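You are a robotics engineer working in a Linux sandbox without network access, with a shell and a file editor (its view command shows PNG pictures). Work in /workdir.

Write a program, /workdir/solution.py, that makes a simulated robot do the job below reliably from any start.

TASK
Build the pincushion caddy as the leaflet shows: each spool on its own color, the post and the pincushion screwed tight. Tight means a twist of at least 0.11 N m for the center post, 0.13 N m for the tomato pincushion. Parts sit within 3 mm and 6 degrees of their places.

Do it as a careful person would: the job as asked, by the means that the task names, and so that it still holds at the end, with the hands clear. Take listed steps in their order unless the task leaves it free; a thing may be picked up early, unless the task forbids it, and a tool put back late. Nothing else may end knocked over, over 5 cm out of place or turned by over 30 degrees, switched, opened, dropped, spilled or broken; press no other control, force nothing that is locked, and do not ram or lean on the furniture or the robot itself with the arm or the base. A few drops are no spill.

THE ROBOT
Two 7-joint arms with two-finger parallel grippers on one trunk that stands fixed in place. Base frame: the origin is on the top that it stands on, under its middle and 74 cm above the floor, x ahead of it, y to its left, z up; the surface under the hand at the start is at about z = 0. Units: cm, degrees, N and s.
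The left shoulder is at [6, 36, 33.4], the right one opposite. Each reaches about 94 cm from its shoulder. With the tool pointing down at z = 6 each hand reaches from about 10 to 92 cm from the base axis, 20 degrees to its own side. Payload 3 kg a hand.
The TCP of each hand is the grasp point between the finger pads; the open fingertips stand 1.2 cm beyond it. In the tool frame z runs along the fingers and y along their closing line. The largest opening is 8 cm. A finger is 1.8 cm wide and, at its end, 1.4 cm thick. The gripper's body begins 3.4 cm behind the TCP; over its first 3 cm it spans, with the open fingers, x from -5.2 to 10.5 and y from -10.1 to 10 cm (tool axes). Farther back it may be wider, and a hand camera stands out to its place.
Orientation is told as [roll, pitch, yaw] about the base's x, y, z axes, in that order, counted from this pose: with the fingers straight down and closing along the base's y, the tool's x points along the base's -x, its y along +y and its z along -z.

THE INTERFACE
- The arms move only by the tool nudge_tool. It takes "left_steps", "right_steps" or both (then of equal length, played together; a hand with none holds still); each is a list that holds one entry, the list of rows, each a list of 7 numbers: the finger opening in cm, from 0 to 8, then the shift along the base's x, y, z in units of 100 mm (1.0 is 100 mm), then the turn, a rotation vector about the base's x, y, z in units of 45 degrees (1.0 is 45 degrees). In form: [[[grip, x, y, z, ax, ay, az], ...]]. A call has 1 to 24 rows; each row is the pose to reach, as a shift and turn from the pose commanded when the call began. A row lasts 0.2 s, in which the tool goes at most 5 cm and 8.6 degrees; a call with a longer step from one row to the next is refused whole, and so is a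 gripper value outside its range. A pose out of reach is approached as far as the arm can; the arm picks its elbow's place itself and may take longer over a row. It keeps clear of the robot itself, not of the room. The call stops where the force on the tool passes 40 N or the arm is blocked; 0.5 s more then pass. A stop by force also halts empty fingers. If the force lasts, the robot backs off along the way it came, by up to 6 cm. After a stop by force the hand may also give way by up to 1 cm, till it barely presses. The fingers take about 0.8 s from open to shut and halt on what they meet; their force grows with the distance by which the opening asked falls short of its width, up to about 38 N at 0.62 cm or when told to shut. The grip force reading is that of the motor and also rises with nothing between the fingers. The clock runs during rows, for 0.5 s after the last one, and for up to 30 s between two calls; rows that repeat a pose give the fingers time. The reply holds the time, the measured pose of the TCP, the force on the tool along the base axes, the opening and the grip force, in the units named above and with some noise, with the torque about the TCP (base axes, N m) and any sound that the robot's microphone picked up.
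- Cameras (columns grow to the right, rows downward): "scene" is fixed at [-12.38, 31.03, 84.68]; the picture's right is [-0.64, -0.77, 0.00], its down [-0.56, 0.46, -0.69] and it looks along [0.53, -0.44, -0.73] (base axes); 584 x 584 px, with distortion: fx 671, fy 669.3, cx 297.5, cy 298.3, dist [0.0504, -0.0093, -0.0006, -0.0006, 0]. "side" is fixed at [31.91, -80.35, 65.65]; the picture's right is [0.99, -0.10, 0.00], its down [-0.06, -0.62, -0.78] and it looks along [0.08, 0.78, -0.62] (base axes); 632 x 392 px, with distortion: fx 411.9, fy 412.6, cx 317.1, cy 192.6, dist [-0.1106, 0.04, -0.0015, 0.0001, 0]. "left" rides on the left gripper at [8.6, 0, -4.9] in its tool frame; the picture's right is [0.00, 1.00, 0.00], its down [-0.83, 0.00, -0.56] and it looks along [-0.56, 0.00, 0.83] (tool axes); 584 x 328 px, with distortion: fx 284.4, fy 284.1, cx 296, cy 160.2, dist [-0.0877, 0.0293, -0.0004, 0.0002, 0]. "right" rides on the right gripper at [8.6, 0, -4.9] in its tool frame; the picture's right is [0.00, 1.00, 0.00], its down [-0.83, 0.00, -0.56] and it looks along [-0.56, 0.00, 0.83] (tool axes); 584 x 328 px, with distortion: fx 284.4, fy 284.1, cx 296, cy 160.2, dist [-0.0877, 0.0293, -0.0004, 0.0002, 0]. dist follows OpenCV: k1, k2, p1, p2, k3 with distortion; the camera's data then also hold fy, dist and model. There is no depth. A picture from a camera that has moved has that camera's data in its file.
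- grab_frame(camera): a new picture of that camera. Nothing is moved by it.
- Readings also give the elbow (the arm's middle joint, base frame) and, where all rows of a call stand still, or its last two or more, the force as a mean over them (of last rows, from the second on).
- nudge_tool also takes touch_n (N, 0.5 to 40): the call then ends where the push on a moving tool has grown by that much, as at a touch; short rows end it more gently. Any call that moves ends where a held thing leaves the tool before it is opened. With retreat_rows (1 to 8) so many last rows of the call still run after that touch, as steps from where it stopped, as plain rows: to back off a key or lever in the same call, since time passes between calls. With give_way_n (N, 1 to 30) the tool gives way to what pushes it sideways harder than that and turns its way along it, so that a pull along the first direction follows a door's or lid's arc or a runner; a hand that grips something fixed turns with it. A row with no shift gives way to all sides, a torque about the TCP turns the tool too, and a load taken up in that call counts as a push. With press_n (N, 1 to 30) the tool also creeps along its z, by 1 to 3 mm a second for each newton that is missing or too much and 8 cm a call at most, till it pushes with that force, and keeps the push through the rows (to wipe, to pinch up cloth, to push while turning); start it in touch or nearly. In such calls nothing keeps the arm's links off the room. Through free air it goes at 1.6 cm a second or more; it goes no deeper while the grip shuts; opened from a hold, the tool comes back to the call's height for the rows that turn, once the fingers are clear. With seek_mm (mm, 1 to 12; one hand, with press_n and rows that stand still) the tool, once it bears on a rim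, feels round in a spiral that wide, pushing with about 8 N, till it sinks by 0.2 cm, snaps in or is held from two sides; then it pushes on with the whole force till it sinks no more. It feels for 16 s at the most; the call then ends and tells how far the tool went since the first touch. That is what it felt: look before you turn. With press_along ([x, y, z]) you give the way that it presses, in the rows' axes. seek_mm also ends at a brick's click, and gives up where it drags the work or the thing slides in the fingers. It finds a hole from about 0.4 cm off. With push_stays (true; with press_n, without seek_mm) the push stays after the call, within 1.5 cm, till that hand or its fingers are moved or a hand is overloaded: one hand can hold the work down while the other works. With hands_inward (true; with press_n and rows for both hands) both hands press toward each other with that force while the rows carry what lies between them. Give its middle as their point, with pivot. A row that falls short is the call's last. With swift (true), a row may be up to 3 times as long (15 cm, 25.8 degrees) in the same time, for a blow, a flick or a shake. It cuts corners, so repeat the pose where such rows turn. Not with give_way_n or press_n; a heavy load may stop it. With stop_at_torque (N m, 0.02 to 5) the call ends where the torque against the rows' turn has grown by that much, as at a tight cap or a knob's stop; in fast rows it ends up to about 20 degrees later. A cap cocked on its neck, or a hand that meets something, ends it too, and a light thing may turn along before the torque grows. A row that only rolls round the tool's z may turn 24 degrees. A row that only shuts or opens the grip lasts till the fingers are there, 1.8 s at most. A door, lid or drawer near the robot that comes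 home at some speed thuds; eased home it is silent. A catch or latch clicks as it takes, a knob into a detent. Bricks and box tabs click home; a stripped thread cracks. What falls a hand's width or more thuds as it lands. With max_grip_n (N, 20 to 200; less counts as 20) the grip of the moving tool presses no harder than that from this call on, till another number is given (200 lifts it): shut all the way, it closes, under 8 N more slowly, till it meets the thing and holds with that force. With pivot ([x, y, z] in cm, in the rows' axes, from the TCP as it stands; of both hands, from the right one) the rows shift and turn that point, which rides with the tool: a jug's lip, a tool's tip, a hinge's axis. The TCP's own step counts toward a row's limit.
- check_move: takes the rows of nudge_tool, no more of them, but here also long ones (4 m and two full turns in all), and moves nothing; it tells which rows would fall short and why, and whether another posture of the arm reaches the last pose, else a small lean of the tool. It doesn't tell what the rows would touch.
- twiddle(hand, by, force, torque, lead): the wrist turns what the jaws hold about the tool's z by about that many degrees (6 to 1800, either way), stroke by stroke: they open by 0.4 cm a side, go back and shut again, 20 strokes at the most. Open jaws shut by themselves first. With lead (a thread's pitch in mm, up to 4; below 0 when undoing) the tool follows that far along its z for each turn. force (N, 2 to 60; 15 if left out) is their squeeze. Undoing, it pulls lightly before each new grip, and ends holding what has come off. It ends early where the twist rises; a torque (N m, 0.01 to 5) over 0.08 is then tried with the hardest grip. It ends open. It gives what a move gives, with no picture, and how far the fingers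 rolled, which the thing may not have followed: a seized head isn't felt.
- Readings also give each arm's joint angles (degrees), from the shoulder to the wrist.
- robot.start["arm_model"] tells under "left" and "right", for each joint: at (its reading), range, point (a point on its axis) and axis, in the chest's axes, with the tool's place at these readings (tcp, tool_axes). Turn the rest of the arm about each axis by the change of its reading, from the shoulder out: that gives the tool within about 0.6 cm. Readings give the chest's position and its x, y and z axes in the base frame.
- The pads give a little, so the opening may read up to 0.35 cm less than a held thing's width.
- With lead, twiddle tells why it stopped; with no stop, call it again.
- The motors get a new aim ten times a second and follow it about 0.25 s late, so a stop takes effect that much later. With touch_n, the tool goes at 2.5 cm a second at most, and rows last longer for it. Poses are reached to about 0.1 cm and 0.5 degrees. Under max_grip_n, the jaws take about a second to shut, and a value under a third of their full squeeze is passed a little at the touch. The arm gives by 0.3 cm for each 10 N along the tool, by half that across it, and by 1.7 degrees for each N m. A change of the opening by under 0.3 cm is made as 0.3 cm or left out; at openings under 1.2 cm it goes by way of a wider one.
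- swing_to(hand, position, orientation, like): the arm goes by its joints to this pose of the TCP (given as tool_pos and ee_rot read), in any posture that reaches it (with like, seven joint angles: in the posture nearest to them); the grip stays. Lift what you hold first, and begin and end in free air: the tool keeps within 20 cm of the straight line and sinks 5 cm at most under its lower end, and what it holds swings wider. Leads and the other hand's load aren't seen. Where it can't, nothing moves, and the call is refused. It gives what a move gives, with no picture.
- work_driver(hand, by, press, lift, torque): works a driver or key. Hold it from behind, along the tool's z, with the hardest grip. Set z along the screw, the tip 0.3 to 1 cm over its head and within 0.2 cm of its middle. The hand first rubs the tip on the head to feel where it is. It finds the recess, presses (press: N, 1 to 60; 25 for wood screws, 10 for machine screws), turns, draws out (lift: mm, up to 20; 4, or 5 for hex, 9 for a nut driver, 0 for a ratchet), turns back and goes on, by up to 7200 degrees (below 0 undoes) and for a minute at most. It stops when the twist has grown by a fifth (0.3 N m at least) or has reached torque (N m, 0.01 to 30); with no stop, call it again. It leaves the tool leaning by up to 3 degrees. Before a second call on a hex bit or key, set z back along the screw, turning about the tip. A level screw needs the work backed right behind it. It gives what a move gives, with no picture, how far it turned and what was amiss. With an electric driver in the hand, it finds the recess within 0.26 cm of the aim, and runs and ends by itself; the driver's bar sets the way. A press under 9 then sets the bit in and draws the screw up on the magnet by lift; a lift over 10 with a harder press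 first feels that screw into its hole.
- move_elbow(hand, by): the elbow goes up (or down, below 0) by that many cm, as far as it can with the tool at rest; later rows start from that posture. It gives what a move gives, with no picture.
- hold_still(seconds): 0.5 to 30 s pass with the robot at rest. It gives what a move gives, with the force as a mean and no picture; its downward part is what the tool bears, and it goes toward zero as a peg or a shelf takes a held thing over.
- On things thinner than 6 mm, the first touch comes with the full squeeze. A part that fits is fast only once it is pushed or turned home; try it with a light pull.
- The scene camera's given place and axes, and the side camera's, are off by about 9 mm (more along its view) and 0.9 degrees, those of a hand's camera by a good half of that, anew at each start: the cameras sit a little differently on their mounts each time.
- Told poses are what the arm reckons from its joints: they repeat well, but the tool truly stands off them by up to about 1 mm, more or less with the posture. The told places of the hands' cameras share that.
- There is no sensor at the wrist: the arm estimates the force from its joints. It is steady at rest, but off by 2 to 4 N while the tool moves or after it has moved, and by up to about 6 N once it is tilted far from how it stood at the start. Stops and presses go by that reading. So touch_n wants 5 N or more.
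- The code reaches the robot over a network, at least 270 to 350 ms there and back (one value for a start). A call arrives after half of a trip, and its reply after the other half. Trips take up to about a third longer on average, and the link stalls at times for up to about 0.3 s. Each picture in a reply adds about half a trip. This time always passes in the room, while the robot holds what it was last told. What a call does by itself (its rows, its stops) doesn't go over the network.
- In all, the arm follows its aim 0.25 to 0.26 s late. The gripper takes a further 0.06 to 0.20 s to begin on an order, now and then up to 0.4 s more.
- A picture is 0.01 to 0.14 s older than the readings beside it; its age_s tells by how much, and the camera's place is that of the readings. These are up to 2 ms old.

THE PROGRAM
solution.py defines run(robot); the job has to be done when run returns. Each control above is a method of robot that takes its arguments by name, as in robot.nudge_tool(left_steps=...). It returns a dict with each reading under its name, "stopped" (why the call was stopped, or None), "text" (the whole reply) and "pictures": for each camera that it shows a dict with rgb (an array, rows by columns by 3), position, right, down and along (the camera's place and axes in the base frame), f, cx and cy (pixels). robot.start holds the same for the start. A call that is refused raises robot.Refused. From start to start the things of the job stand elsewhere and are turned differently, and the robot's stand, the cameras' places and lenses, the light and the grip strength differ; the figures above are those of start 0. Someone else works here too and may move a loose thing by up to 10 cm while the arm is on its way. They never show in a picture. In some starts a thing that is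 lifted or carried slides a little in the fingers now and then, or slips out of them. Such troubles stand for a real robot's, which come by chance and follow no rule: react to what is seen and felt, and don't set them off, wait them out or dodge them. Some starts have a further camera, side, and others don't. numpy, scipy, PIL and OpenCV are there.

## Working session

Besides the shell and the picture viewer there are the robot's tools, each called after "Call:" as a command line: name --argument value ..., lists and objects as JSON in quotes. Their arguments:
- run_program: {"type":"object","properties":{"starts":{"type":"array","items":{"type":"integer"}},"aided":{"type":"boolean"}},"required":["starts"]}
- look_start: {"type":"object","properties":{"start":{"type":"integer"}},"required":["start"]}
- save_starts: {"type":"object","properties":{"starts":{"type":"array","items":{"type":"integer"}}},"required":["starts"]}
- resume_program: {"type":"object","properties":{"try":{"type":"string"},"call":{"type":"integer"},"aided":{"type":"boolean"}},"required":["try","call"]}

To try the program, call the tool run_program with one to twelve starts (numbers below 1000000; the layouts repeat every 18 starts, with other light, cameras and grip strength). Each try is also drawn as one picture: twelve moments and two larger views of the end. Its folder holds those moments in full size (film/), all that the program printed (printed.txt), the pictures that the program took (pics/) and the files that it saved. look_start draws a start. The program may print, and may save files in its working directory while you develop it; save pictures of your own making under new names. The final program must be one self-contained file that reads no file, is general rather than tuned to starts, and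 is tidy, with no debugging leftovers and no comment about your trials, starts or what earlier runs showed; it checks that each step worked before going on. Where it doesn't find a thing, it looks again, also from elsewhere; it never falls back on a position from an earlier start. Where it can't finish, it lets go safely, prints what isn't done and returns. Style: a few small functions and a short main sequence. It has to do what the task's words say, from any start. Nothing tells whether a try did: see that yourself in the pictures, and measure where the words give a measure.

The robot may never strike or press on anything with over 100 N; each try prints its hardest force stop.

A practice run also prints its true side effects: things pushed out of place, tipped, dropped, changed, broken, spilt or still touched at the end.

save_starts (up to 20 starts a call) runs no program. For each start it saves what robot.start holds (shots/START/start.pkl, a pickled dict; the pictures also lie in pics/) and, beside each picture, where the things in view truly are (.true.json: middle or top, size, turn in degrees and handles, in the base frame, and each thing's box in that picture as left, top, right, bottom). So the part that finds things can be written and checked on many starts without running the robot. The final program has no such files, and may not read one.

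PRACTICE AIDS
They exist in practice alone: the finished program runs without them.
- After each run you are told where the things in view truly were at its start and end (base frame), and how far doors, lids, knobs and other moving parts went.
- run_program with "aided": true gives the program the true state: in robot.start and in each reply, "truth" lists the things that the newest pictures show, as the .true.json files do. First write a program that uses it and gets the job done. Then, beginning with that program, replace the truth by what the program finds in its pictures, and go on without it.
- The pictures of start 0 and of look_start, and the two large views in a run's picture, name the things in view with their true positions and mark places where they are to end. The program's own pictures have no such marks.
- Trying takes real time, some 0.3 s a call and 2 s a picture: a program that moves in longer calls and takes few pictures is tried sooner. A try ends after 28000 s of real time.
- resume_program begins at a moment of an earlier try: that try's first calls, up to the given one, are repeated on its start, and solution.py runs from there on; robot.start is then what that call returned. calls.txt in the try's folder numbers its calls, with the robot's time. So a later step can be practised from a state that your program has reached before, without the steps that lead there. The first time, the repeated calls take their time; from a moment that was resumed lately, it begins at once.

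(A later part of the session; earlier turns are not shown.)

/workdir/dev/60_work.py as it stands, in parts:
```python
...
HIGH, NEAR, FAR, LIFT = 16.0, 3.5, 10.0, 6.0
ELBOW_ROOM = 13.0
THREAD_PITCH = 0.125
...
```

```bash
cd /workdir; cat dev/30_shapes.py dev/40_vision.py
```

```text
# ---------------------------------------------------------------- the things

THREADS = ("purple", "yellow", "pink", "blue")
# A paint is a streak in log(red / green) and log(blue / green), counted from the cream of the base:
# its middle, its half length and its width; then its log(brightness).
PAINTS = {
    "purple": ((0.35, 0.78), (0.06, 0.14), 0.05, -0.7), "yellow": ((0.12, -0.95), (0, 0.2), 0.035, -0.55),
    "pink": ((0.39, 0.28), (0.05, 0.05), 0.04, -0.35), "blue": ((-0.42, 0.73), (0.13, -0.1), 0.05, -0.85),
    "red": ((1.3, -0.05), (0.35, 0.12), 0.08, -1.1), "leaf": ((-0.6, -0.43), (0.15, 0), 0.05, -0.65),
    "teal": ((-0.43, 0.09), (0.05, 0), 0.04, -0.4), "mat": ((-0.55, -0.1), (0.06, 0.01), 0.04, -0.7),
    "wood": ((0.21, -0.24), (0.035, -0.05), 0.025, -0.35), "brown": ((0.23, -0.09), (0.05, -0.06), 0.025, -1.1),
    "brass": ((0.19, -0.7), (0.04, -0.2), 0.04, -0.6), "dark": ((0.34, -0.4), (0.05, -0.07), 0.06, -1.2),
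    "cream": ((0, 0), (0.015, -0.02), 0.018, 0), "paper": ((-0.02, 0.07), (0.015, -0.02), 0.02, 0),
    "felt": ((-0.08, 0.155), (0.015, -0.02), 0.02, -0.4), "table": ((0.07, -0.04), (0.02, -0.03), 0.02, -0.3)}
PAINT = {name: i for i, name in enumerate([*PAINTS, "disc"])}


class Shape:
    """Skin rows hold a point, its normal, an area and a paint. Crease rows hold a point, its step
    along the crease and two normals: it shows as an edge where only the first faces the eye.
    Solids are what hides other things and what the hand avoids."""

    def __init__(self, skin=(), creases=(), solids=()):
        self.skin, self.creases = np.reshape(skin, (-1, 8)), np.reshape(creases, (-1, 12))
        self.solids = list(solids)

    def __add__(self, other):
        return Shape(np.vstack([self.skin, other.skin]), np.vstack([self.creases, other.creases]),
                     self.solids + other.solids)

    def moved(self, T):
        skin, creases = self.skin.copy(), self.creases.reshape(-1, 4, 3) @ T[:3, :3].T
        skin[:, :3], skin[:, 3:6] = apply(T, skin[:, :3]), skin[:, 3:6] @ T[:3, :3].T
        creases[:, 0] += T[:3, 3]
        return Shape(skin, creases, [(T @ at, half) for at, half in self.solids])


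def cylinder(radius, bottom, top):
    return along_z((bottom + top) / 2), (radius, (top - bottom) / 2)


def lathe(profile, solids=()):
    """A turned shape; the profile (radius, z, paint up to the next point) runs up the outside."""
    def around(*vectors, count):
        turns = Rotation.from_euler("z", np.arange(count)[:, None] * 2 * np.pi / count)
        return np.hstack([turns.apply(v) for v in vectors])

    corners = np.array([(r, 0, z) for r, z, _ in profile])
    sides = np.diff(corners, axis=0)
    normals = np.cross((0, 1, 0), sides) / norm(sides, axis=1, keepdims=True)
    facets = Rotation.from_euler("z", [[-5], [5]], degrees=True)
    skin, creases = [], [np.zeros((0, 12))]
    for k, (side, normal) in enumerate(zip(sides, normals)):
        rings = int(norm(side) / 0.3) + 1
        for point in corners[k] + np.outer(np.arange(rings) + 0.5, side) / rings:
            rest = (point[0] * norm(side) / rings * np.pi / 18, PAINT[profile[k][2]])
            skin.append(np.hstack([around(point, normal, count=36), np.tile(rest, (36, 1))]))
            if side[2]:
                creases += [around(point, side / rings, *pair, count=36) for pair in itertools.permutations(facets.apply(normal))]
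        if k:
            pairs, count = list(itertools.permutations(normals[k - 1:k + 1])), int(12 + 20 * corners[k, 0])
            if profile[k][2] != profile[k - 1][2]:
                pairs.append((normals[k - 1] + normal, -normals[k - 1] - normal))
            creases += [around(corners[k], (0, 2 * np.pi * corners[k, 0] / count, 0), *pair, count=count) for pair in pairs]
    return Shape(np.vstack(skin), np.vstack(creases), solids)


def slab(outline, thickness, paint, solids=()):
    """A flat thing with its top at z = 0; the outline runs counterclockwise."""
    points = np.column_stack([outline, np.zeros(len(outline))])
    along = (np.roll(points, -1, 0) - np.roll(points, 1, 0)) / 2
    up = np.tile(UP, (len(points), 1))
    out = np.cross(along, up)
    creases = [np.hstack([rim, along, *pair]) for rim, face in ((points, up), (points - thickness * up, -up))
               for pair in itertools.permutations((face, out))]
    step = np.ptp(outline, axis=0).max() / 40
    grid = itertools.product(*[np.arange(low + step / 2, high, step) for low, high in zip(outline.min(0), outline.max(0))])
    skin = [(x, y, 0, 0, 0, 1, step ** 2, PAINT[paint]) for x, y in grid
            if cv2.pointPolygonTest(np.float32(outline), (x, y), False) > 0]
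    return Shape(skin, creases, solids)


def rectangle(x, y):
    corners = np.array([(x, y), (-x, y), (-x, -y), (x, -y), (x, y)])
    return np.vstack([np.linspace(a, b, 30, endpoint=False) for a, b in zip(corners, corners[1:])])


def hole(radius, paint):
    return lathe([(radius + 0.01, 0, paint), (radius, 0, paint), (radius, -0.1, None)])


PINS = [frame(yaw=yaw) @ frame((4, 0, 0)) for yaw in (45, 135, 225, 315)]


def base_shape():
    """The base on its mat; its frame lies in the middle of its top."""
    edge = [(5.65 + 0.55 * np.cos(a), 0.55 * (np.sin(a) - 1), "cream") for a in np.linspace(0, np.pi / 2, 4)]
    shape = lathe([(0, -1.4, "cream"), (6.2, -1.4, "cream"), *edge, (0.38, 0, "brass"), (0.38, 1, "brass"),
                   (0.28, 1.1, "brass"), (0, 1.1, None)], [cylinder(6.1, -1.4, -0.05), cylinder(0.38, 0, 1.05)])
    shape += lathe([(8.2, -1.4, "mat"), (6.4, -1.4, None)], [cylinder(15, -1.7, -1.4)])
    disc = lathe([(1.74, 0, "cream"), (1.73, 0, "disc"), (0.19, 0, None)])
    pin = lathe([(0.19, 0.2, "brass"), (0.19, 5.3, None)], [cylinder(0.2, 0, 5.6)])
    for T in PINS:
        shape.skin = shape.skin[norm(shape.skin[:, :3] - T[:3, 3], axis=1) > 1.73]
        shape += (disc + pin).moved(T)
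    return shape


def spool_shape(thread):
    end = [(0.25, 2.03), (0.37, 2.15), (1.42, 2.15), (1.5, 2.07), (1.5, 1.87)]
    return lathe([(0, -2.03, "dark"), *[(r, -z, "wood") for r, z in end], (1.43, -1.72, thread), (1.43, 1.72, "wood"),
                  *[(r, z, "wood") for r, z in end[:0:-1]], (0.25, 2.03, "dark"), (0, 2.03, None)],
                 [cylinder(1.44, -2.06, 2.06)])


def post_shape():
    return lathe([(0, -3.2, "dark"), (0.45, -3.2, "brown"), (1, -3.2, "brown"), (1.09, -3.11, "brown"),
                  (1.09, 1.36, "brown"), (1, 1.45, "brown"), (0.39, 1.45, "brass"), (0.39, 3.1, "brass"),
                  (0.29, 3.2, "brass"), (0, 3.2, None)], [cylinder(1.09, -3.2, 1.45), cylinder(0.39, 1.45, 3.2)])


def tomato_shape():
    """A lobed ball on a wooden collar; eight cords run down its grooves from a star."""
    def at(latitude):
        return 2.8 * np.cos(latitude), 0.22 + 1.95 * np.sin(latitude)

    shape = lathe([(0, -2.1, "wood"), (1.25, -2.1, "wood"), *[(*at(a), "red") for a in np.linspace(-1.1, np.pi / 2, 19)]],
                  [cylinder(2.55, -0.3, 0.7), cylinder(1.8, -1, 1.5), cylinder(1.15, -2.05, 1.85)])
    shape.skin[shape.skin[:, 2] > 2.01, 7] = PAINT["leaf"]
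    latitudes = np.r_[np.linspace(1.265, 1.14, 5), np.linspace(1.1, -1.1, 22)]
    (r, z), half = at(latitudes), np.interp(latitudes, (1.11, 1.265), (0.075, 0.32))
    for side, yaw in itertools.product((-1, 1), range(0, 360, 45)):
        points = np.column_stack([np.sqrt(r ** 2 - half ** 2), side * half, z])
        normals = (points - (0, 0, 0.22)) / np.square((2.8, 2.8, 1.95))
        shape += Shape(creases=np.hstack([points, np.gradient(points, axis=0), normals, -normals])).moved(frame(yaw=yaw))
    lobes = np.abs(np.sin(4 * np.arctan2(shape.creases[:, 1], shape.creases[:, 0])))
    shape.creases[:, :2] *= np.where(shape.creases[:, 2] > -1.6, 0.945 + 0.055 * lobes, 1)[:, None]
    return shape


def plate_shape():
    t = np.linspace(-2.1, 2.1, 40)
    petal = np.column_stack([2.817 + 2.558 * np.cos(t), 1.575 * np.sin(t) * (1 + 0.129 * np.cos(t) * (1 - np.cos(t))), 0 * t])
    outline = np.vstack([apply(T @ frame((-4, 0, 0)), petal) for T in PINS])[:, :2]
    shape = slab(outline, 0.5, "teal") + hole(0.48, "teal")
    for T in PINS:
        shape += (hole(0.3, "teal") + Shape(solids=[(frame((-1, 0, -0.25)), (2.3, 1.35, 0.25))])).moved(T)
    return shape.moved(along_z(0.25))


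def board_shape():
    """The felt of a board, with room left for the pegs and the rails."""
    pegs = [(frame((-6, y, 0.6)), (0.45, 0.6)) for y in (-3.5, 5.5)]
    rails = [(frame((x, 0.5, 0.6)), (0.3, 3.2, 0.6)) for x in (3, 7)]
    return slab(rectangle(12.15, 9.15), 0, "felt", [(along_z(-0.5), (12.5, 9.5, 0.5))] + pegs + rails)


def leaflet_shape():
    """The leaning sheet, known by its lower half and the table round its foot, with the room behind it."""
    sheet = slab(rectangle(16.2, 21), 0, "paper", [(along_z(-15), (16.5, 23, 15))]).moved(frame(pitch=-55))
    sheet.skin = sheet.skin[sheet.skin[:, 2] < 0]
    table = slab(rectangle(6, 27), 0, "table").moved(frame((-7, 0, -13.3))).skin
    table = table[(table[:, 0] < -9.5) | (np.abs(table[:, 1]) > 21.5)]
    return sheet + Shape(table, solids=[(frame((30, 0, 0)), (20, 200, 200))])


BASE, BOARD, LEAFLET, DISC = base_shape(), board_shape(), leaflet_shape(), hole(1.9, "disc")


def grip(width, height, lean=0, short=0, roll=0):
    """How wide a part is for the fingers, and the tool's frame in the part's frame."""
    return width, frame((0, 0, height), pitch=lean) @ along_z(short) @ frame(yaw=roll) @ DOWN


def round_grips(width, length, standing, leaning):
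    """From above, then slanted to stand the thing up, then across and along it as it lies."""
    return [grip(width, standing), *[grip(width, leaning, lean, 0.65) for lean in (-45, -55, 60)],
            *[grip(width, height, lean, 0.6) for height, lean in ((0, -90), (-1.2, 120), (-1.2, 135), (-1.2, -135))],
            *[grip(length, 0, -90, short, 90) for short in (0.5, 0.44 * width)]]


class Part:
    """A loose part; its frame lies in its middle, with z along its axis.

    Over its seat on the base it meets its pin or stud at the height entry, and sinks freely to
    the height rest; from there it is screwed down until it takes the twist. It is handled the same
    after a turn by step, though a lobed one doesn't look the same. Fallen over, it tilts by lying;
    a tilt under doubt can't last."""

    def __init__(self, name, shape, paint, grips, seat, entry, rest=0.0, twist=0.0,
                 step=5, lobed=False, lying=90, doubt=40):
        self.name, self.shape, self.paint, self.grips = name, shape, paint, grips
        self.seat, self.entry, self.rest, self.twist = along_z(seat), entry, rest, twist
        self.lying, self.doubt, self.freedom = lying, doubt, np.array([1, 1, 1, 1, 1, 1 if lobed else 1e-3])
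        self.turns = np.array([frame(yaw=yaw, roll=roll) for roll in ((0,) if twist else (0, 180))
                               for yaw in range(0, 360, step)])
        self.T, self.done = None, False

    def put_at(self, T, like):
        """Puts the shape at T, and counts it from that turn of T which is most like the other frame."""
        turn = self.turns[((T @ self.turns)[:, :3, :3] * like[:3, :3]).sum((1, 2)).argmax()]
        self.T, self.shape = T @ turn, self.shape.moved(inv(turn))


def caddy_parts():
    """The parts in the order of the leaflet."""
    plate_grips = [grip(6, 0.45), grip(6, 1.1)]
    tomato_grips = [grip(5.3, 0.3), *[grip(5.3, 0, lean, 0.3) for lean in (-25, 25, -50, 55, -75, 90, -120)]]
    return [Part("center post", post_shape(), "brown", round_grips(2.1, 6.4, 1.3, 0.3), 3.2, 1.1, 0.5, 0.11),
            *[Part(f"{thread} spool", spool_shape(thread), thread, round_grips(2.96, 4.3, 1.45, 1.1), 2.15, 5.6)
              for thread in THREADS],
            Part("petal plate", plate_shape(), "teal", plate_grips, 4.9, 1.75, step=90, lobed=True, doubt=4),
            Part("pincushion", tomato_shape(), "red", tomato_grips, 7.25, 1.25, 0.75, 0.13, lobed=True, lying=50, doubt=8)]


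# ---------------------------------------------------------------- pictures

# The outline of a finger as (x, y from its pad, z) in the tool frame.
FINGER_HULL = np.array([(x * side, y, z) for side in (-1, 1) for x, y, z in (
    (0.85, 0, 1.05), (0.85, 1.35, 1.05), (0.9, 0, -3.4), (0.9, 2.6, -3.4))])


GK, GW, GS, GL = 4, 1, 2.5, 0.25


class View:
    """A picture of a hand's camera, with the tool's frame and the camera's mount on it."""

    def __init__(self, picture, tool, mount, opening):
        self.tool, self.mount, self.opening = tool, mount, opening
        self.focal = np.array([picture["f"], picture.get("fy", picture["f"])])
        self.middle = np.array([picture["cx"], picture["cy"]])
        self.dist = np.array(picture.get("dist", np.zeros(5)), float)
        self.rgb = picture["rgb"]
        self.tones = cv2.cvtColor(self.rgb.astype(np.float32) / 255, cv2.COLOR_RGB2Lab) * np.float32([0.7, 1, 1])
        self.usable = np.zeros(self.rgb.shape[:2], np.float32)
        self.usable[2:-2, 2:-2] = 1
        self.inside = self.usable.copy()
        for side in (-1, 1):
            self.cover(self.usable, apply(tool, (FINGER_HULL + (0, opening / 2, 0)) * (1, side, 1)), 3)
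        slope = (cv2.Scharr(self.tones, -1, 1, 0) + 1j * cv2.Scharr(self.tones, -1, 0, 1)) / 32
        grain = -(slope ** 2).sum(2) / ((np.abs(slope) ** 2).sum(2) + GK ** 2)
        self.grain = grain + GW * gaussian_filter(grain, GS)
        levels = np.log(cv2.GaussianBlur(self.rgb.astype(np.float32), (0, 0), 0.7) + 12)
        self.colours = levels @ np.float32([[1, 0, 1 / 3], [-1, -1, 1 / 3], [0, 1, 1 / 3]])

    def judge(self, white):
        """Works out for each paint and pixel how much speaks for it, from -1 to 1."""
        likely = []
        for middle, streak, width, brightness in PAINTS.values():
            spread = np.outer((*streak, 0), (*streak, 0)) + np.diag([width, width, 0.3]) ** 2
            off = (self.colours - np.float32(white + (*middle, brightness))) @ np.float32(np.linalg.cholesky(inv(spread)))
            likely.append((1 + (off * off).sum(2) / 8) ** -5.5 / np.float32(np.sqrt(np.linalg.det(spread))))
        share = np.array(likely + [sum(likely[:len(THREADS)])]) / (sum(likely) + 3)
        share[PAINT["wood"]] += share[PAINT["dark"]]
        evidence = np.clip(4 * share - 1, -1, 1)
        for large in (PAINT["paper"], PAINT["felt"]):
            evidence[large] = share[large] - share[PAINT["table"]]
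        self.evidence = evidence

    @property
    def camera(self):
        return self.tool @ self.mount

    def project(self, points, shift=np.eye(4)):
        camera = self.camera @ shift
        local = (points - camera[:3, 3]) @ camera[:3, :3]
        xy = np.clip(local[..., :2] / np.maximum(local[..., 2:], 1e-3), -2, 2)
        k1, k2, p1, p2, k3 = self.dist
        r2 = (xy ** 2).sum(-1, keepdims=True)
        xy = xy * (1 + r2 * (k1 + r2 * (k2 + r2 * k3)) + 2 * xy @ [[p2], [p1]]) + r2 * (p2, p1)
        return xy * self.focal + self.middle

    def cover(self, mask, points, margin):
        """Clears the mask over the hull of the points."""
        hull = cv2.convexHull(np.int32(self.project(points).round()))
        cv2.fillConvexPoly(mask, hull, 0)
        cv2.polylines(mask, [hull], True, 0, 2 * margin)

    def ground(self, pixels, heights):
        """The points at these heights that show at the pixels."""
        xy = cv2.undistortPoints(((pixels - self.middle) / self.focal)[:, None], np.eye(3), self.dist)[:, 0]
        rays = np.column_stack([xy, np.ones(len(xy))]) @ self.camera[:3, :3].T
        return self.camera[:3, 3] + rays * ((heights - self.camera[2, 3]) / np.minimum(rays[:, 2], -0.01))[:, None]

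    def sample(self, image, pixels):
        grid = np.float32(pixels).reshape(len(pixels), -1, 2)
        return cv2.remap(image, grid, None, cv2.INTER_LINEAR).reshape(pixels.shape[:-1] + image.shape[2:])

    def hidden(self, points, solids):
        """Which points lie behind a solid."""
        ray = self.camera[:3, 3] - points
        steps = np.geomspace(0.3, 14, 28)[:, None, None] * ray / norm(ray, axis=1, keepdims=True)
        hidden = np.zeros(len(points), bool)
        for T, half in solids:
            hidden |= distance(points + steps, T, half).min(0) < -0.04
        return hidden

    def outline(self, shape, poses):
        """For each point that shows as an edge: its pose's number, the point, its pixel and its step in pixels."""
        eyes, (points, _, first, second) = (inv(poses) @ self.camera)[:, :3, 3], shape.creases.reshape(-1, 4, 3).swapaxes(0, 1)
        which, rows = np.nonzero((eyes @ first.T > (points * first).sum(1)) & (eyes @ second.T < (points * second).sum(1)))
        ends = apply(poses[which], points[rows, None] + [[0], [1]] * shape.creases[rows, None, 3:6])
        pixels = self.project(ends)
        return which, points[rows], pixels[:, 0], pixels[:, 1] - pixels[:, 0]

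    def index(self, pixels):
        x, y = np.moveaxis(np.clip(pixels + 0.5, 0, np.subtract(self.usable.shape[::-1], 1)).astype(int), -1, 0)
        return y, x

    def edges(self, shape, T, reach, others=()):
        """Edge points of the shape, the pixels of the nearby edges, their normals and weights."""
        _, points, pixels, along = self.outline(shape, T[None])
        solids = [(T @ at, half) for at, half in shape.solids] + list(others)
        keep = (self.usable[self.index(pixels)] > 0) & ~self.hidden(apply(T, points), solids) & (norm(along, axis=1) > 0.2)
        points, pixels, normals = points[keep], pixels[keep], along[keep] @ [[0, 1], [-1, 0]]
        normals /= norm(normals, axis=1, keepdims=True)
        if not len(points):
            return points, pixels, normals, np.zeros(0)
        steps = np.arange(-reach - 1, reach + 1.1, 0.5)
        lines = pixels[:, None] + steps[:, None] * normals[:, None]
        beside = normals[:, None] @ [[0, 1], [-1, 0]]
        tones = sum(self.sample(self.tones, lines + k * beside) for k in (-1, 0, 1)) / 3
        slope = norm(tones[:, 2:] - tones[:, :-2], axis=2)
        before, at, after = slope[:, :-2], slope[:, 1:-1], slope[:, 2:]
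        peaks = at * (at >= before) * (at > after) * np.exp(-0.7 * (steps[2:-2] / reach) ** 2)
        best = np.arange(len(points)), peaks.argmax(1)
        offset = steps[2:-2][best[1]] + 0.25 * (after - before)[best] / ((2 * at - before - after)[best] + 1e-6)
        weights = np.clip(peaks[best] / 5 - 0.2, 0, 1)
        return points, pixels + np.where(weights > 0, offset, 0)[:, None] * normals, normals, weights


def adjust(misses, weights, v, looseness, scale):
    """Robust Gauss-Newton steps on misses(v); each v is also held to zero within its looseness."""
    for _ in range(4):
        miss = misses(v)
        J = np.transpose([(misses(v + step) - miss) / 1e-4 for step in 1e-4 * np.eye(len(v))])
        trust = weights / (1 + (miss / scale) ** 2) ** 2
        prior = 1 / np.square(looseness)
        v = v - np.linalg.solve((J.T * trust) @ J + np.diag(prior), (J.T * trust) @ miss + prior * v)
    return v


def refine(shape, T, views, looseness, others=(), mount_looseness=(), reaches=(4, 3, 2, 1.5)):
    """Lays the shape's edges on those of the pictures; with mount_looseness the camera's mount is
    fitted too. Gives the frame and the share of the edges that were met."""
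    looseness, mount = np.r_[looseness, mount_looseness], views[0].mount
    v = np.zeros(len(looseness))
    for reach in reaches:
        found = [view.edges(shape, T @ screw_step(v), reach, others) for view in views]
        weights = np.concatenate([f[3] for f in found])

        def misses(v):
            shift = inv(views[0].mount) @ mount @ screw_step(v[6:]) if len(v) > 6 else np.eye(4)
            return np.concatenate([((view.project(apply(T @ screw_step(v), points), shift) - pixels) * normals).sum(1)
                                   for view, (points, pixels, normals, _) in zip(views, found)])

        v = adjust(misses, weights, v, looseness, reach / 2)
        for view in views if len(v) > 6 else ():
            view.mount = mount @ screw_step(v[6:])
    return T @ screw_step(v), (weights * (np.abs(misses(v)) < 0.8)).sum() / max(len(weights), 30)


def unexplained(view, paint, alike, hiding):
    """The view's evidence, without the paint where things (shape and frame) are alike,
    and without all else where things may hide what is sought."""
    masks = view.usable.copy(), view.usable.copy()
    for mask, things in zip(masks, (alike, hiding)):
        for shape, T in things:
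            view.cover(mask, apply(T, shape.creases[:, :3]), 1)
    evidence, own = view.evidence * masks[1], view.evidence[PAINT[paint]]
    evidence[PAINT[paint]] = own * np.where(own > 0, *masks)
    return evidence


def support(shape, poses, views, evidence):
    """For each pose: the pixels that speak for its colours less those against, and all that it covers."""
    area = np.cumsum(shape.skin[:, 6])
    skin = shape.skin[np.searchsorted(area, (np.arange(200) + RANDOM.random(200)) / 200 * area[-1])]
    points, normals = apply(poses, skin[:, :3]), skin[:, 3:6] @ poses[:, :3, :3].swapaxes(1, 2)
    score, covered = np.zeros((2, len(poses)))
    for view, votes in zip(views, evidence):
        ray = view.camera[:3, 3] - points
        size = np.maximum((ray * normals).sum(2), 0) / norm(ray, axis=2) ** 3 * area[-1] / 200 * view.focal.prod()
        y, x = view.index(view.project(points))
        score += (size * votes[skin[:, 7].astype(int), y, x]).sum(1)
        covered += (size * view.usable[y, x]).sum(1)
    return score, covered


def edge_support(shape, poses, view):
    """For each pose, how well the picture's grain runs along its outline, as pixels of a narrow band."""
    which, _, pixels, along = view.outline(shape, poses)
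    along, at = along @ (1, -1j), view.index(pixels)
    met = (view.grain[at] * along ** 2).real / (np.abs(along) + 1e-6) * view.usable[at]
    return np.bincount(which, met, len(poses)) * GL * view.focal[0] / norm((poses - view.camera)[:, :3, 3], axis=1)


def search(shape, poses, views, evidence, spread):
    """Breeds the poses that the colours, and later the edges too, support best; gives the winner."""
    for k in range(10):
        score = support(shape, poses, views, evidence)[0]
        if k > 1:
            score += sum(edge_support(shape, poses, view) for view in views)
        best = poses[score.argsort()[::-1][:30 - 3 * k]]
        steps = screw_step(RANDOM.normal(size=(150, 6)) * spread * 0.75 ** k)
        poses = np.vstack([best, np.resize(best, (150, 4, 4)) @ steps])
    return best[0]


def colour_share(shape, T, views, evidence):
    score, covered = support(shape, T[None], views, evidence)
    return score[0] / max(covered[0], 60)


def guesses(part, views, evidence, seat):
    """The seat, and random poses at the pixels that show the part's paint."""
    places = [seat[None, :3, 3]]
    for view, votes in zip(views, evidence):
        pixels = np.argwhere(cv2.blur(votes[PAINT[part.paint]], (5, 5)) > 0.3)[:, ::-1]
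        if len(pixels):
            places.append(view.ground(RANDOM.choice(pixels, 600), RANDOM.uniform(0.5, 5, 600)))
    places = np.vstack(places)
    places = RANDOM.choice(places[norm(places[:, :2] - seat[:2, 3], axis=1) < 60], 1500)
    angles = np.column_stack([RANDOM.uniform(-180, 180, 1500), RANDOM.choice([0, 0, 0, 45, 90, 90, 90, 135], 1500)])
    poses = screw_step(np.column_stack([places, Rotation.from_euler("ZY", angles, degrees=True).as_rotvec()]))
    return np.vstack([poses, [seat] * 10])
```

```bash
cd /workdir; cat dev/50_bench.py dev/90_debug.py; cat dev/q.sh dev/p.sh dev/t_plan.py
```

```text
# ---------------------------------------------------------------- knowing where things are

FLAT = np.array([1, 1, 1e-4, 1e-4, 1e-4, 0.2])
LOOSE = np.array([0.5, 0.5, 0.5, 0.25, 0.25, 0.25])
OVER_PARTS = [(frame(), (200, 200, 7.5))]
UNSEEN = [(frame((40, 0, 0)), (28, 60, 28)), (frame((70, 0, 0)), (10, 200, 200))]


def find_standing(name, shape, around, within, views):
    """The frame of a large thing that stands on the table somewhere around a place."""
    poses = frame(around) @ screw_step(RANDOM.uniform(-1, 1, (2000, 6)) * (within, within, 0, 0, 0, np.pi / 4))
    evidence = [view.evidence * view.usable for view in views]
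    T = search(shape, poses, views, evidence, 2 * FLAT)
    if colour_share(shape, T, views, evidence) < 0.1:
        raise Setback(f"the {name} isn't in sight")
    return refine(shape, T, views, FLAT, reaches=(10, 6, 4, 2))[0]


class Bench:
    """The arms, and what their cameras have shown of the work place."""

    def __init__(self, robot):
        self.robot, readings = robot, dict(robot.start)
        self.arms = left, right = [Arm(robot, side, readings) for side in ("left", "right")]
        left.other, right.other = right, left
        self.arm, self.parts, self.setbacks = left, caddy_parts(), 0
        self.base, self.leaflet, self.boards = None, None, []

    def placed(self, without=None):
        """The shapes and frames of the parts."""
        return [(part.shape, self.base @ part.seat if part.done else part.T)
                for part in self.parts if part.T is not None and part is not without]

    def solids(self, without=None):
        if self.leaflet is None:
            return UNSEEN
        things = [(BASE, self.base), (LEAFLET, self.leaflet), *[(BOARD, T) for T in self.boards], *self.placed(without)]
        return [(T @ at, half) for shape, T in things for at, half in shape.solids]

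    def travel(self, arm, posture, without=None):
        """Parks the other arm and swings this one to the posture."""
        solids = self.solids(without) + OVER_PARTS
        if norm(arm.other.tool[:3, 3] - arm.other.chain(PARKED[None])[0][0, :3, 3]) > 3:
            arm.other.swing(PARKED, solids)
        self.arm = arm
        arm.swing(posture, solids)

    def look(self):
        arm = self.arm
        arm.call("hold_still", seconds=0.5)
        view = View(self.robot.grab_frame(camera=arm.side)["pictures"][arm.side], arm.tool, arm.mount,
                    arm.read("gripper_width"))
        view.judge(np.median(view.colours, (0, 1)) - (*PAINTS["table"][0], -0.2) if arm.white is None else arm.white)
        return view

    def overlook(self, arm, target, away, lean=10, yaws=(0, -15, 15)):
        """A view of the target from above in a list, which is empty if the arm can't get there."""
        cameras = [[frame(target, yaw, -lean) @ along_z(away) @ frame(yaw=90, roll=180)] for yaw in yaws]
        postures, costs = arm.postures(cameras @ inv(arm.mount), self.solids() + OVER_PARTS, 0)
        for k in costs.argsort()[:np.isfinite(costs).sum()]:
            with contextlib.suppress(NoWay):
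                self.travel(arm, postures[k])
                return [self.look()]
        return []

    def sweep(self, arm):
        """Views of the base and the boards."""
        side = 1 if arm.side == "left" else -1
        arm.fingers(0)
        return [view for y in (-12, 5, 22) for view in self.overlook(arm, self.base[:3, 3] + (-3, side * y, -1.7), 40)]

    def circle(self, arm):
        """Close views of the base from all round."""
        paths = np.array([[frame(self.base[:3, 3] + (x, y, 12), yaw + roll) @ DOWN for roll in (0, 80, 160, 240)]
                          for yaw in range(0, 360, 30) for x, y in ((0, 0), (3, -3), (3, 3))])
        postures, costs = arm.postures(paths, self.solids() + OVER_PARTS, 0)
        best = (costs + np.tile((0, 0.4, 0.4), 12)).argmin()
        if np.isinf(costs[best]):
            raise Setback(f"the {arm.side} hand can't get over the base")
        self.travel(arm, postures[best])
        views = []
        for tool in paths[best]:
            arm.go(tool)
            views.append(self.look())
        return views

    def calibrate(self, arm):
        """Finds how the arm's camera sits on its hand and what its white is; gives the far views."""
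        aside = RANDOM.uniform(-6, 6) * self.setbacks
        first = self.overlook(arm, (30, aside, 0), 50, 15) + self.overlook(arm, (40, aside, 0), 50)
        self.base = find_standing("base", BASE, (28, aside, 1.7), 18, first)
        self.leaflet = find_standing("leaflet", LEAFLET, self.base[:3, 3] + (30, 0, 11.6), 14, first)
        far, near = first + self.sweep(arm), self.circle(arm)
        for views, reaches in ((far, (12, 8, 4)), (far + near, (16, 12, 8, 5, 3, 2, 1.5))):
            for view in views:
                view.mount = far[0].mount
            self.base, fit = refine(BASE, self.base, views, FLAT, (), (0.1,) * 3 + (0.003,) * 3, reaches)
        if fit < 0.75:
            raise Setback(f"the {arm.side} camera's pictures of the base don't agree")
        cream = apply(self.base, [frame((0, 0, 0), yaw)[:3, 0] * r for yaw in (0, 90, 180, 270) for r in (2, 3, 4, 5)])
        arm.mount = far[0].mount
        arm.white = np.median(np.vstack([view.sample(view.colours, view.project(cream)) for view in near]), 0)
        for view in far + near:
            view.judge(arm.white)
        self.match_discs(near)
        return far

    def match_discs(self, views):
        """Gives each spool the pin whose disc has its colour."""
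        ring = [frame(yaw=yaw)[:3, 0] * 1.2 for yaw in range(0, 360, 30)]
        votes = [[sum(view.sample(view.evidence[PAINT[thread]], view.project(apply(self.base @ pin, ring))).sum()
                      for view in views) for pin in PINS] for thread in THREADS]
        pins = dict(zip(THREADS, linear_sum_assignment(votes, maximize=True)[1]))
        for part in self.parts:
            if part.paint in pins:
                part.seat = PINS[pins[part.paint]] @ along_z(part.seat[2, 3])

    def map_out(self, views):
        """Finds the leaflet, the boards and the parts."""
        self.leaflet = find_standing("leaflet", LEAFLET, self.leaflet[:3, 3], 8, views)
        self.boards = [find_standing("board", BOARD, self.base[:3, 3] + (0, y, -0.7), 12, views) for y in (-20, 20)]
        for part in self.parts[::-1]:
            self.find(part, views, True)

    def follow_base(self, views):
        """Fits the base anew where it has been."""
        others = [(T @ at, half) for shape, T in self.placed() for at, half in shape.solids]
        T, fit = refine(BASE, self.base, views, FLAT + (0, 0, 0.05, 0, 0, 0), others, reaches=(6, 3, 2, 1.5))
        if fit < 0.6:
            raise Setback("the base isn't where it was")
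        self.base = T

    def fit(self, part, views, spread, hiding=(), anywhere=False):
        """The part's frame or None. It is refined from where the part was and, unless that suits the
        views very well, from where a search puts it."""
        leaflet = [(LEAFLET, self.leaflet)] if anywhere else []
        discs = [(DISC, self.base @ pin) for pin in PINS if anywhere and part.paint in THREADS]
        evidence = [unexplained(view, part.paint, leaflet + discs, [*leaflet, *hiding]) for view in views]
        best, least = None, 0.0
        for T in [None] if part.T is None else [part.T, None]:
            if T is None:
                starts = guesses(part, views, evidence, self.base @ part.seat) if anywhere else part.T[None]
                T = search(part.shape, starts, views, evidence, spread)
            T, fit = refine(part.shape, T, views, spread * part.freedom, self.solids(part))
            share = colour_share(part.shape, T, views, evidence)
            if share > 0.2 and fit > 0.3 and fit + share / 2 > least:
                best, least = T, fit + share / 2 + 0.08
            if least > 1.3:
                break
        return best

    def find(self, part, views, anywhere=False):
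        """Looks for a part that isn't held, and lets it rest on the table, its pin or its stud."""
        before, others = np.eye(4) if part.T is None else part.T, self.placed(part)
        T = part.T = self.fit(part, views, LOOSE * (1.5 if anywhere else 1), others, anywhere)
        if T is None:
            return
        if abs(T[2, 2]) > np.cos(np.radians(part.doubt)):
            part.T = aligned(T, UP * np.sign(T[2, 2]))
            upright = self.fit(part, views, LOOSE * (1, 1, 1, 1e-3, 1e-3, 1), others)
            T = T if upright is None else upright
        elif part.lying == 90 and abs(T[2, 2]) < 0.25:
            T = aligned(T, T[:3, 2] * (1, 1, 0))
        skin = np.pad(apply(T, part.shape.skin[:, :3]), ((0, 0), (0, 1)))
        sunk = -clearance(skin, [(at, half) for at, half in self.solids(part) if at[2, 3] < 0.8])
        ray = views[-1].camera[:3, 3] - T[:3, 3]
        part.put_at(frame(ray / ray[2] * max(sunk, 0)) @ T, before)
        if self.height_over_seat(part) < part.entry + 0.5:
            self.follow_base(views)
            part.T[:2, 3] = (self.base @ part.seat)[:2, 3]
            part.T = refine(part.shape, part.T, views, (1e-4, 1e-4, 0.5, 1e-4, 1e-4, 1e-4), self.solids(part))[0]

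    def height_over_seat(self, part):
        """Infinite unless the part stands upright over its seat."""
        if part.T is None or abs(part.T[2, 2]) < 0.999:
            return np.inf
        off = part.T[:3, 3] - (self.base @ part.seat)[:3, 3]
        return off[2] if norm(off[:2]) < 0.45 and off[2] > -0.7 else np.inf

    def inspect(self, part):
        """Looks at a part from nearby and from two sides."""
        views = []
        for arm, lean in itertools.product((self.arm, self.arm.other), (15, 40)):
            if len(views) < 2:
                arm.fingers(0)
                views += self.overlook(arm, part.T[:3, 3], 30, lean, range(0, 360, 30))
        if views:
            self.find(part, views)
        if part.T is None:
            raise Setback(f"the {part.name} isn't where it was")

    def survey(self, wanted):
        """Looks everything over, and farther round until the wanted part shows."""
        views = self.sweep(self.arm)
        try:
            self.follow_base(views)
        except Setback:
            T = find_standing("base", BASE, self.base[:3, 3], 12, views)
            self.base = max((T @ frame(yaw=yaw) for yaw in (0, 90, 180, 270)), key=lambda T: T[:3, 0] @ self.base[:3, 0])
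            self.follow_base(views)
        for part in self.parts[::-1]:
            if not part.done:
                self.find(part, views, True)
        for x, y in ((45, 20), (15, 20), (30, 50), (30, -50), (15, -20), (45, -20)):
            if wanted.T is not None:
                return
            arm = self.arms[int(y < 0)]
            arm.fingers(0)
            views = self.overlook(arm, (x, y, 0), 45, 0) + self.overlook(arm, (x, y * 0.7, 0), 50, 15)
            if views:
                self.find(wanted, views, True)
        if wanted.T is None:
            raise Setback(f"the {wanted.name} is nowhere in sight")


# ---- debugging hooks
import pickle, time, traceback
np.set_printoptions(suppress=True, precision=2, linewidth=190)
import builtins
_file = open('debug.txt', 'w')
def print(*a, **k):
    builtins.print(*a, **{**k, 'file': _file}, flush=True)
    if str(a[0])[:3] in ('Set', 'The', 'Sto', 'cpu'): builtins.print(*a)
LOG = []; STATE = dict(truth=[], n=0)
def p6(T): return f"{T[:3,3].round(2)} tilt {tilt_of(T):.1f}"
def now(): return STATE['bench'].arm.readings['time_s']
_share, _refine = colour_share, refine
def colour_share(*a, **k):
    r = _share(*a, **k); STATE.setdefault('q', []).append(f"{STATE.get('fit', 0):.2f}/{r:.2f}"); return r
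def refine(*a, **k):
    r = _refine(*a, **k); STATE['fit'] = r[1]; return r
def report(self, part, views, before, T, held, parts):
    STATE['n'] += 1; tag = f"  [{STATE['n']} {now():.0f}s] {'held' if held else 'find' if len(views) == 1 else 'map'} {part.name[:6]}"
    R = T if T is not None else before; t = None
    if R is not None and len(views) == 1:
        key = part.name.split()[-1]; tr = [t for t in STATE['truth'] if key in t['name']]
        t = min(tr, key=lambda t: norm(t['centre'] - R[:3, 3])) if tr else None
    err = f"err {(R[:3,3] - t['centre']) @ views[0].tool[:3,:3]}/{t['tilt']}" if t else ''
    moved = f"moved {(T - before)[:3,3] @ views[0].tool[:3,:3]}" if before is not None and T is not None and len(views) == 1 else ''
    print(tag, 'NONE' if T is None else p6(T), *STATE['q'], err, moved)
    if len(views) == 1 or T is None:
        v = views[-1]
        LOG.append(dict(n=STATE['n'], part=part.name, held=held, pic=v.picture, tool=v.tool, mount=v.mount, opening=v.opening, white=self.arm.white, T=R, before=before, base=self.base, truth=t, leaflet=self.leaflet, parts=parts))
def snapshot(self): return [(None if p.T is None else p.T.copy(), p.done, p.seat) for p in self.parts]
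_fit, _find = Bench.fit, Bench.find
def fit(self, part, views, spread, *a):
    before = part.T; STATE['q'] = []
    T = _fit(self, part, views, spread, *a)
    if spread[:3].min() < 0.1: report(self, part, views, before, T, True, snapshot(self))
    return T
def find(self, part, views, anywhere=False):
    before = part.T; parts = snapshot(self)
    try: _find(self, part, views, anywhere)
    finally: report(self, part, views, before, part.T, False, parts)
Bench.fit, Bench.find = fit, find
_go = Arm.go
def go(self, goal, step=2.0, **k):
    r = _go(self, goal, step, **k)
    if r > 0.35 and step > 1 and self.tool[2, 3] < 38: print(f"     go left {r:.2f} at {self.tool[:3,3]} F {self.read('contact_force')} q {np.degrees(self.joints).round()}", (self.readings['stopped'] or '')[:70])
    return r
Arm.go = go
_vinit = View.__init__
def vinit(self, picture, *a): _vinit(self, picture, *a); self.picture = picture
View.__init__ = vinit
_follow = Bench.follow_base
def follow(self, views):
    b = self.base
    try: _follow(self, views)
    finally:
        if STATE['fit'] < 0.8 or norm((b - self.base)[:3, 3]) > 0.1: print(f"     base {self.base[:3,3]} yaw {np.degrees(np.arctan2(self.base[1,0], self.base[0,0])):.1f} fit {STATE['fit']:.2f}")
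Bench.follow_base = follow
_cal = Bench.calibrate
def cal(self, arm):
    m = arm.mount; r = _cal(self, arm); print(arm.side, 'mount', (inv(m) @ arm.mount)[:3, 3], 'fit', round(STATE['fit'], 2), 'base', self.base[:3, 3], 'leaflet', self.leaflet[:3, 3], len(r)); return r
Bench.calibrate = cal
_binit = Bench.__init__
class Spy:
    def __init__(s, r): s.r = r
    def __getattr__(s, n):
        f = getattr(s.r, n)
        if n != 'grab_frame': return f
        def g(**k):
            r = f(**k); STATE['truth'] = r.get('truth', []); return r
        return g
def binit(self, robot): _binit(self, Spy(robot)); STATE['bench'] = self
Bench.__init__ = binit
_carry = carry
def carry(bench, part, option, put):
    k = [i for i, g in enumerate(part.grips) if g is option[2]][0]
    print(f"carry {part.name} {put.__name__} {option[1].side} grip {k} cost {option[0]:.1f} to {p6(option[5])}"); return _carry(bench, part, option, put)
_lower = lower
def lower(bench, part, goal, height):
    f = bench.arm.read('contact_force'); r = _lower(bench, part, goal, height); print(f"     lower to {height:.2f}: left {r:.2f} dF {bench.arm.read('contact_force') - f}", (bench.arm.readings['stopped'] or '')[:40]); return r
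_stroke = stroke
def stroke(arm, part, angle, **k):
    r = _stroke(arm, part, angle, **k); print(f"{angle}:{r:.2f}", end=' '); return r
_shut = shut_on
def shut_on(arm, part, width, force):
    try: _shut(arm, part, width, force)
    finally:
        if force == LIGHT_GRIP: print('     width', arm.read('gripper_width'), arm.read('grip_force'))
_run = run
def run(robot):
    t0 = time.process_time()
    try: _run(robot)
    except Exception: print('The crash', traceback.format_exc())
    pickle.dump(LOG, open('log.pkl', 'wb'))
    print('cpu', round(time.process_time() - t0), 'robot', now())
#!/bin/sh
# the main events of runs
for r in "$@"; do echo "== $r"; grep -E "go left|carry|Setback|Stopped|tight|crash|^[0-9]+:" /workdir/runs/$r/debug.txt | sed -E 's/90:-?0\.0[0-9] /./g; s/90:inf 7:-?0\.0[0-4] /x/g; s/  \[[0-9]+ .*//; s/^carry (....).* set_on (.).* grip (.) .*/\1>\2\3/; s/^carry (....).* set_down (.).* grip (.) cost ([0-9.]+) .*tilt ([0-9]+).*/\1_\2\3(\4,\5)/; s/^The .* is tight.*//' | cut -c1-170 | tr '\n' ' '; echo; done
#!/bin/sh
# compact log: drops the survey lines
grep -vE "s\] map .*tilt" /workdir/runs/$1/debug.txt | cut -c1-${2:-200}
# offline: the planning on mapped layouts, with moves as teleports
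import sys,pickle,time,glob
for f in ('10_geometry','20_arm','30_shapes','40_vision','50_bench','60_work'): exec(open(f'/workdir/dev/{f}.py').read())
np.set_printoptions(suppress=True,precision=1,linewidth=190)
class Rb: start=pickle.load(open('/workdir/shots/13/start.pkl','rb'))
def bench_for(s):
    b=Bench(Rb); ms=[pickle.load(open(f'/workdir/dev/maps/{s}{k}.pkl','rb')) for k in 'rl']
    b.base,b.leaflet,b.boards,_=ms[0]
    for i,p in enumerate(b.parts):
        p.T,p.seat=ms[0][3][i]
        if p.T is None: p.T=ms[1][3][i][0]
    for a in b.arms: a.readings[f'{a.side}_joint angles']=np.degrees(PARKED); a.grip=0
    return b
OUT=[]
def carry(bench,part,option,put):
    k=[i for i,g in enumerate(part.grips) if g is option[2]][0]; arm=option[1]; bench.arm=arm
    OUT.append(f"{part.name[:4]}{'>' if put is set_on else '_'}{arm.side[0]}{k}({option[0]:.1f})"+('' if put is set_on else f"{option[5][:2,3].round()}{'L' if abs(option[5][2,2])<.5 else ''}"))
    part.T=option[5]; arm.readings[f'{arm.side}_joint angles']=np.degrees(option[6]); arm.other.readings[f'{arm.other.side}_joint angles']=np.degrees(PARKED)
def screw_down(bench,part):
    c=[best_of(bench,arm,part.T@part.turns,part.grips[0],way_round,bench.solids(part))[0] for arm in bench.arms]; OUT.append(f'screw{np.array(c)}')
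Bench.survey=lambda *a: None
def inspect(b,p):
    if abs(p.T[2,2])<.3 and p.T[2,3]<1.4: p.T[2,3]=1.09 if p.twist else 1.5
    n=[np.isfinite(arm.postures(np.array([[frame(p.T[:3,3], yaw, -lean) @ along_z(30) @ frame(yaw=90, roll=180)] for yaw in range(0,360,30)])@inv(arm.mount), b.solids()+OVER_PARTS,0)[1]).sum() for arm in b.arms for lean in (15,40)]
    OUT.append('i'+''.join('%x'%k for k in n))
Bench.inspect=inspect
withdraw=lambda arm: None
if __name__=='__main__':
  ss=sorted({int(f.split('/')[-1][:-5]) for f in glob.glob('/workdir/dev/maps/*.pkl')},key=lambda s:s%18)
  if sys.argv[1] in 'ab': ss=ss[sys.argv[1]=='b'::2]
  else: ss=[s for s in ss if str(s%18) in sys.argv[1:]]
  for s in ss:
    b=bench_for(s); OUT.clear(); t0=time.time()
    try:
        for p in b.parts: install(b,p)
    except Setback as e: OUT.append('FAIL '+str(e))
    print(s%18,*OUT,round(time.time()-t0),flush=True)
```

```bash
cd /workdir; export OMP_NUM_THREADS=1 OPENBLAS_NUM_THREADS=1; python3 - <<'E'
import sys; sys.path.insert(0,'dev'); from ed import *
sub(W,'ELBOW_ROOM = 13.0','ELBOW_ROOM = 17.0')
E
(timeout 550 python3 dev/t_plan.py a > /tmp/pa.txt 2>&1 &  timeout 550 python3 dev/t_plan.py b > /tmp/pb.txt 2>&1; wait); cat /tmp/pa.txt /tmp/pb.txt | sort -n | cut -c1-330
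```

```text
0 i6435 cent_r1(4.7)[37. 10.] cent>r0(1.0) screw[1. 1.] purp>r0(0.9) yell>r0(0.9) pink>r0(1.3) blue>r0(1.0) peta>l1(2.0) pinc>l0(1.2) screw[0.7 1. ] 16
1 i0402 pinc_l1(3.6)[36.  9.] i0501 cent_l1(6.0)[28.  9.] cent>l0(1.4) screw[1.  1.3] purp>r0(1.4) yell>r0(1.2) ib8c8 pink_l3(4.8)[24. 17.] pink>r0(1.8) blue>r0(1.0) peta>l1(2.0) pinc>l0(1.1) screw[0.7 1.1] 22
1 i0501 pinc_l1(3.6)[36. 10.] i0502 cent_l1(5.7)[28. 10.] cent>l0(1.4) screw[1.  1.3] purp>r0(1.4) yell>r0(1.2) ib8c8 pink_r3(4.1)[24. 16.] pink>r0(1.5) blue>r0(1.1) peta>l1(2.0) pinc>l0(1.1) screw[0.7 1.1] 24
2 cent>l0(1.2) screw[1.3 1.1] purp>r0(1.3) i0203 yell_r2(3.8)[ 24. -11.]L ica88 yell_r1(3.6)[36. 19.] yell>r0(0.9) pink>r0(1.1) blue>r0(1.0) peta>r1(1.9) pinc>l0(2.1) screw[1.1 0.9] 21
3 cent>l0(1.2) screw[1.1 1.2] i0005 purp_r3(4.6)[ 19. -16.] purp>l0(1.6) yell>l0(1.1) pink>l0(1.6) blue>r0(1.4) peta>l1(2.3) i0500 pinc_l1(2.4)[ 21. -16.] pinc>l0(1.4) screw[1. 1.] 17
4 cent>l0(1.0) screw[0.9 1.2] purp>r0(1.3) i0005 yell_r2(5.6)[ 29. -23.]L ica67 yell_r1(3.0)[37.  9.] yell>r0(1.2) pink>r0(1.1) blue>r0(1.0) peta>l1(2.0) pinc>l0(1.3) screw[0.7 0.9] 20
5 cent>l0(1.7) screw[1.7 1.1] i1526 purp_r3(7.3)[18. -7.] purp>l0(2.1) yell>r0(1.7) i0105 pink_r3(3.1)[18. -7.] pink>l0(2.0) blue>r0(1.3) peta>r1(1.7) pinc>l0(2.5) screw[1.6 0.8] 17
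6 cent>l0(1.1) screw[1.2 1.1] icacc purp_l3(3.6)[ 18. -11.] purp>l0(1.4) i0306 yell_l3(2.8)[ 18. -11.] yell>l0(1.0) pink>r0(1.5) i0003 blue_l9(7.6)[ 18. -11.]L ic776 blue_l3(3.4)[26. 24.] blue>r0(1.3) peta>r1(1.9) ib695 pinc_l3(4.1)[ 26. -11.] pinc>l0(2.3) screw[1.1 0.9] 32
7 icccc cent_r4(6.1)[41. 14.]L icbcc cent_r1(3.7)[37. 14.] cent>r0(0.9) screw[1.1 1. ] purp>r0(1.1) yell>r0(0.8) pink>r0(1.0) blue>r0(1.1) peta>r1(1.8) pinc>l0(1.7) screw[0.8 0.9] 15
8 cent>l0(1.0) screw[1.1 1.1] i7765 purp_l3(4.4)[ 23. -13.] purp>l0(1.1) yell>r0(1.3) icbcc pink_l3(4.2)[29. 27.] pink>r0(1.4) blue>r0(0.9) peta>r1(1.7) pinc>l0(1.9) screw[0.9 0.8] 14
9 cent>l0(0.9) screw[1.  1.2] purp>r0(1.3) yell>r0(0.9) pink>r0(1.1) blue>r0(1.0) peta>l1(2.0) pinc>l0(1.1) screw[0.7 0.9] 11
10 i0501 cent_l5(7.9)[33.  9.]L icacc cent_l1(3.6)[37.  9.] cent>l0(0.9) screw[1.  1.2] purp>r0(1.3) i0005 yell_r1(5.6)[37.  9.] yell>r0(1.2) pink>r0(1.1) ic6c8 blue_r1(3.9)[37.  9.] blue>r0(1.1) peta>l1(2.0) pinc>r0(4.4) screw[0.8 0.8] 23
11 icac8 cent_l3(4.9)[21. 14.] cent>r0(1.3) screw[1.3 1.2] i0004 blue_r0(0.7)[31. 14.] i0004 pink_r0(0.6)[23. 14.] i0004 FAIL there is no way to take hold of the purple spool 22
12 cent>l0(0.9) screw[0.9 1.2] purp>r0(1.3) yell>r0(1.0) i0316 pink_l1(5.0)[37. 10.] pink>l0(1.0) blue>l0(0.9) peta>l1(1.6) pinc>l0(1.1) screw[0.8 0.9] 12
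13 cent>l0(0.9) screw[1.  1.1] ic8ca purp_r3(4.1)[ 29. -20.] purp>l0(1.4) yell>l0(0.9) pink>l0(1.1) blue>r0(1.3) peta>r1(1.9) pinc>l0(1.8) screw[0.8 0.9] 13
14 icccc cent_r4(5.4)[29. 25.]L i67c9 cent_r1(4.1)[31. 23.] cent>r0(0.7) screw[1.2 0.9] i5664 purp_l3(4.1)[ 23. -13.] purp>l0(1.1) yell>l0(1.0) ic945 pink_l1(3.3)[37. 19.] pink>r0(1.3) blue>r0(0.9) peta>r1(1.6) i1604 pinc_l3(3.3)[41. 19.] pinc>l0(2.9) screw[0.9 0.8] 28
15 i0502 cent_l9(7.3)[ 29. -23.]L ic957 cent_l3(3.9)[32. 22.] cent>r0(1.2) screw[1. 1.] ic8cb purp_l3(5.8)[32. 18.] purp>r0(1.3) yell>r0(1.0) pink>r0(1.1) blue>r0(0.9) peta>l1(2.0) pinc>l0(1.2) screw[0.7 0.9] 19
16 cent>l0(1.0) screw[1.1 1.2] i97c9 purp_r3(4.9)[ 24. -18.] purp>l0(1.5) yell>l0(1.4) ic9c7 pink_l4(4.5)[ 24. -16.]L ib866 pink_l1(3.4)[32. 15.] pink>r0(1.5) blue>r0(1.3) peta>l1(2.1) pinc>l0(1.2) screw[0.8 0.9] 20
17 cent>l0(1.0) screw[1.1 1.1] purp>r0(1.3) yell>r0(1.1) pink>r0(0.9) i0005 blue_r3(5.0)[ 23. -13.] blue>l0(1.7) peta>l1(1.6) pinc>l0(1.2) screw[0.9 0.8] 12
```

```bash
cd /workdir; cat dev/t_top.py | head -40; cat dev/t_x.py | head -60; ls runs/024* | head -40; sh dev/q.sh 024_start11 2>/dev/null | cut -c1-1500
```

```text
import sys; sys.path.insert(0,'/workdir/dev')
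from t_plan import *
from crop import grid
COL=dict(purple=(200,60,150),yellow=(0,200,230),pink=(170,130,255),blue=(230,120,30),brown=(30,60,110),teal=(170,170,0),red=(0,0,220))
def top(b,title):
    sc=6; im=np.full((int(52*sc),int(92*sc),3),255,np.uint8)
    px=lambda P: np.int32(np.column_stack([(46-P[:,1])*sc,(50-P[:,0])*sc]))
    def dots(P,c):
        for x,y in px(P): cv2.circle(im,(int(x),int(y)),1,c,-1)
    th=np.linspace(0,6.3,60); ring=np.column_stack([np.cos(th),np.sin(th),0*th])
    for T,half in b.solids()+STAND:
        P=ring*half[0] if len(half)==2 else np.column_stack([rectangle(*half[:2]),np.zeros(120)])
        dots(apply(T,P),(150,150,150))
    for p in b.parts:
        S=apply(p.T,p.shape.skin[::3,:3]); dots(S,COL[p.paint])
        if p.twist: cv2.arrowedLine(im,*map(lambda a:tuple(a.tolist()),px(apply(p.T,[(0,0,0),(0,0,5)]))),(0,0,0),1)
    cv2.putText(im,title,(5,15),0,0.5,(0,0,0)); return im
if __name__=='__main__':
    ims=[]
    for s in map(int,sys.argv[1:]):
        b=bench_for(s); ims.append(top(b,str(s%18))); print(s,[(p.name[:4],p.T[:3,3].round(1).tolist(),round(tilt_of(p.T))) for p in b.parts if 5<tilt_of(p.T)<175])
    grid(ims,2)
import sys; sys.path.insert(0,'/workdir/dev')
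from t_plan import *
b=bench_for(29); p=b.parts[1]; p.T[2,3]=1.5; p.T=aligned(p.T,p.T[:3,2]*(1,1,0)); w,hold=p.grips[-1]; b.parts[4].T=None
F=p.T@p.turns; F=F[((F@hold)[:,2,2]<-0.45)&((F@hold)[:,0,2]<-0.2)&((F@hold)[:,0,0]>0)]
solids=b.solids(p)
for T in F:
    path=np.array(way_in(T@hold)); S=hand_spheres(path,5.85)
    d=np.array([distance(S[...,:3],at,h)-S[...,3] for at,h in solids]); k=np.unravel_index(d.argmin(),d.shape)
    print(f'{np.degrees(np.arccos(-path[2][2,2])):.0f}',d.min().round(2),k[1:],solids[k[0]][0][:3,3],solids[k[0]][1],[a.postures(np.array([path]*4),solids,5.85,10)[1] for a in b.arms])
runs/024_start1:
calls.txt
film
film.png
log.pkl
pics
printed.txt
solution.py

runs/024_start10:
calls.txt
film
film.png
log.pkl
pics
printed.txt
solution.py

runs/024_start11:
calls.txt
film
film.png
log.pkl
pics
printed.txt
solution.py

runs/024_start6:
calls.txt
film
film.png
log.pkl
pics
printed.txt
solution.py
== 024_start11
```

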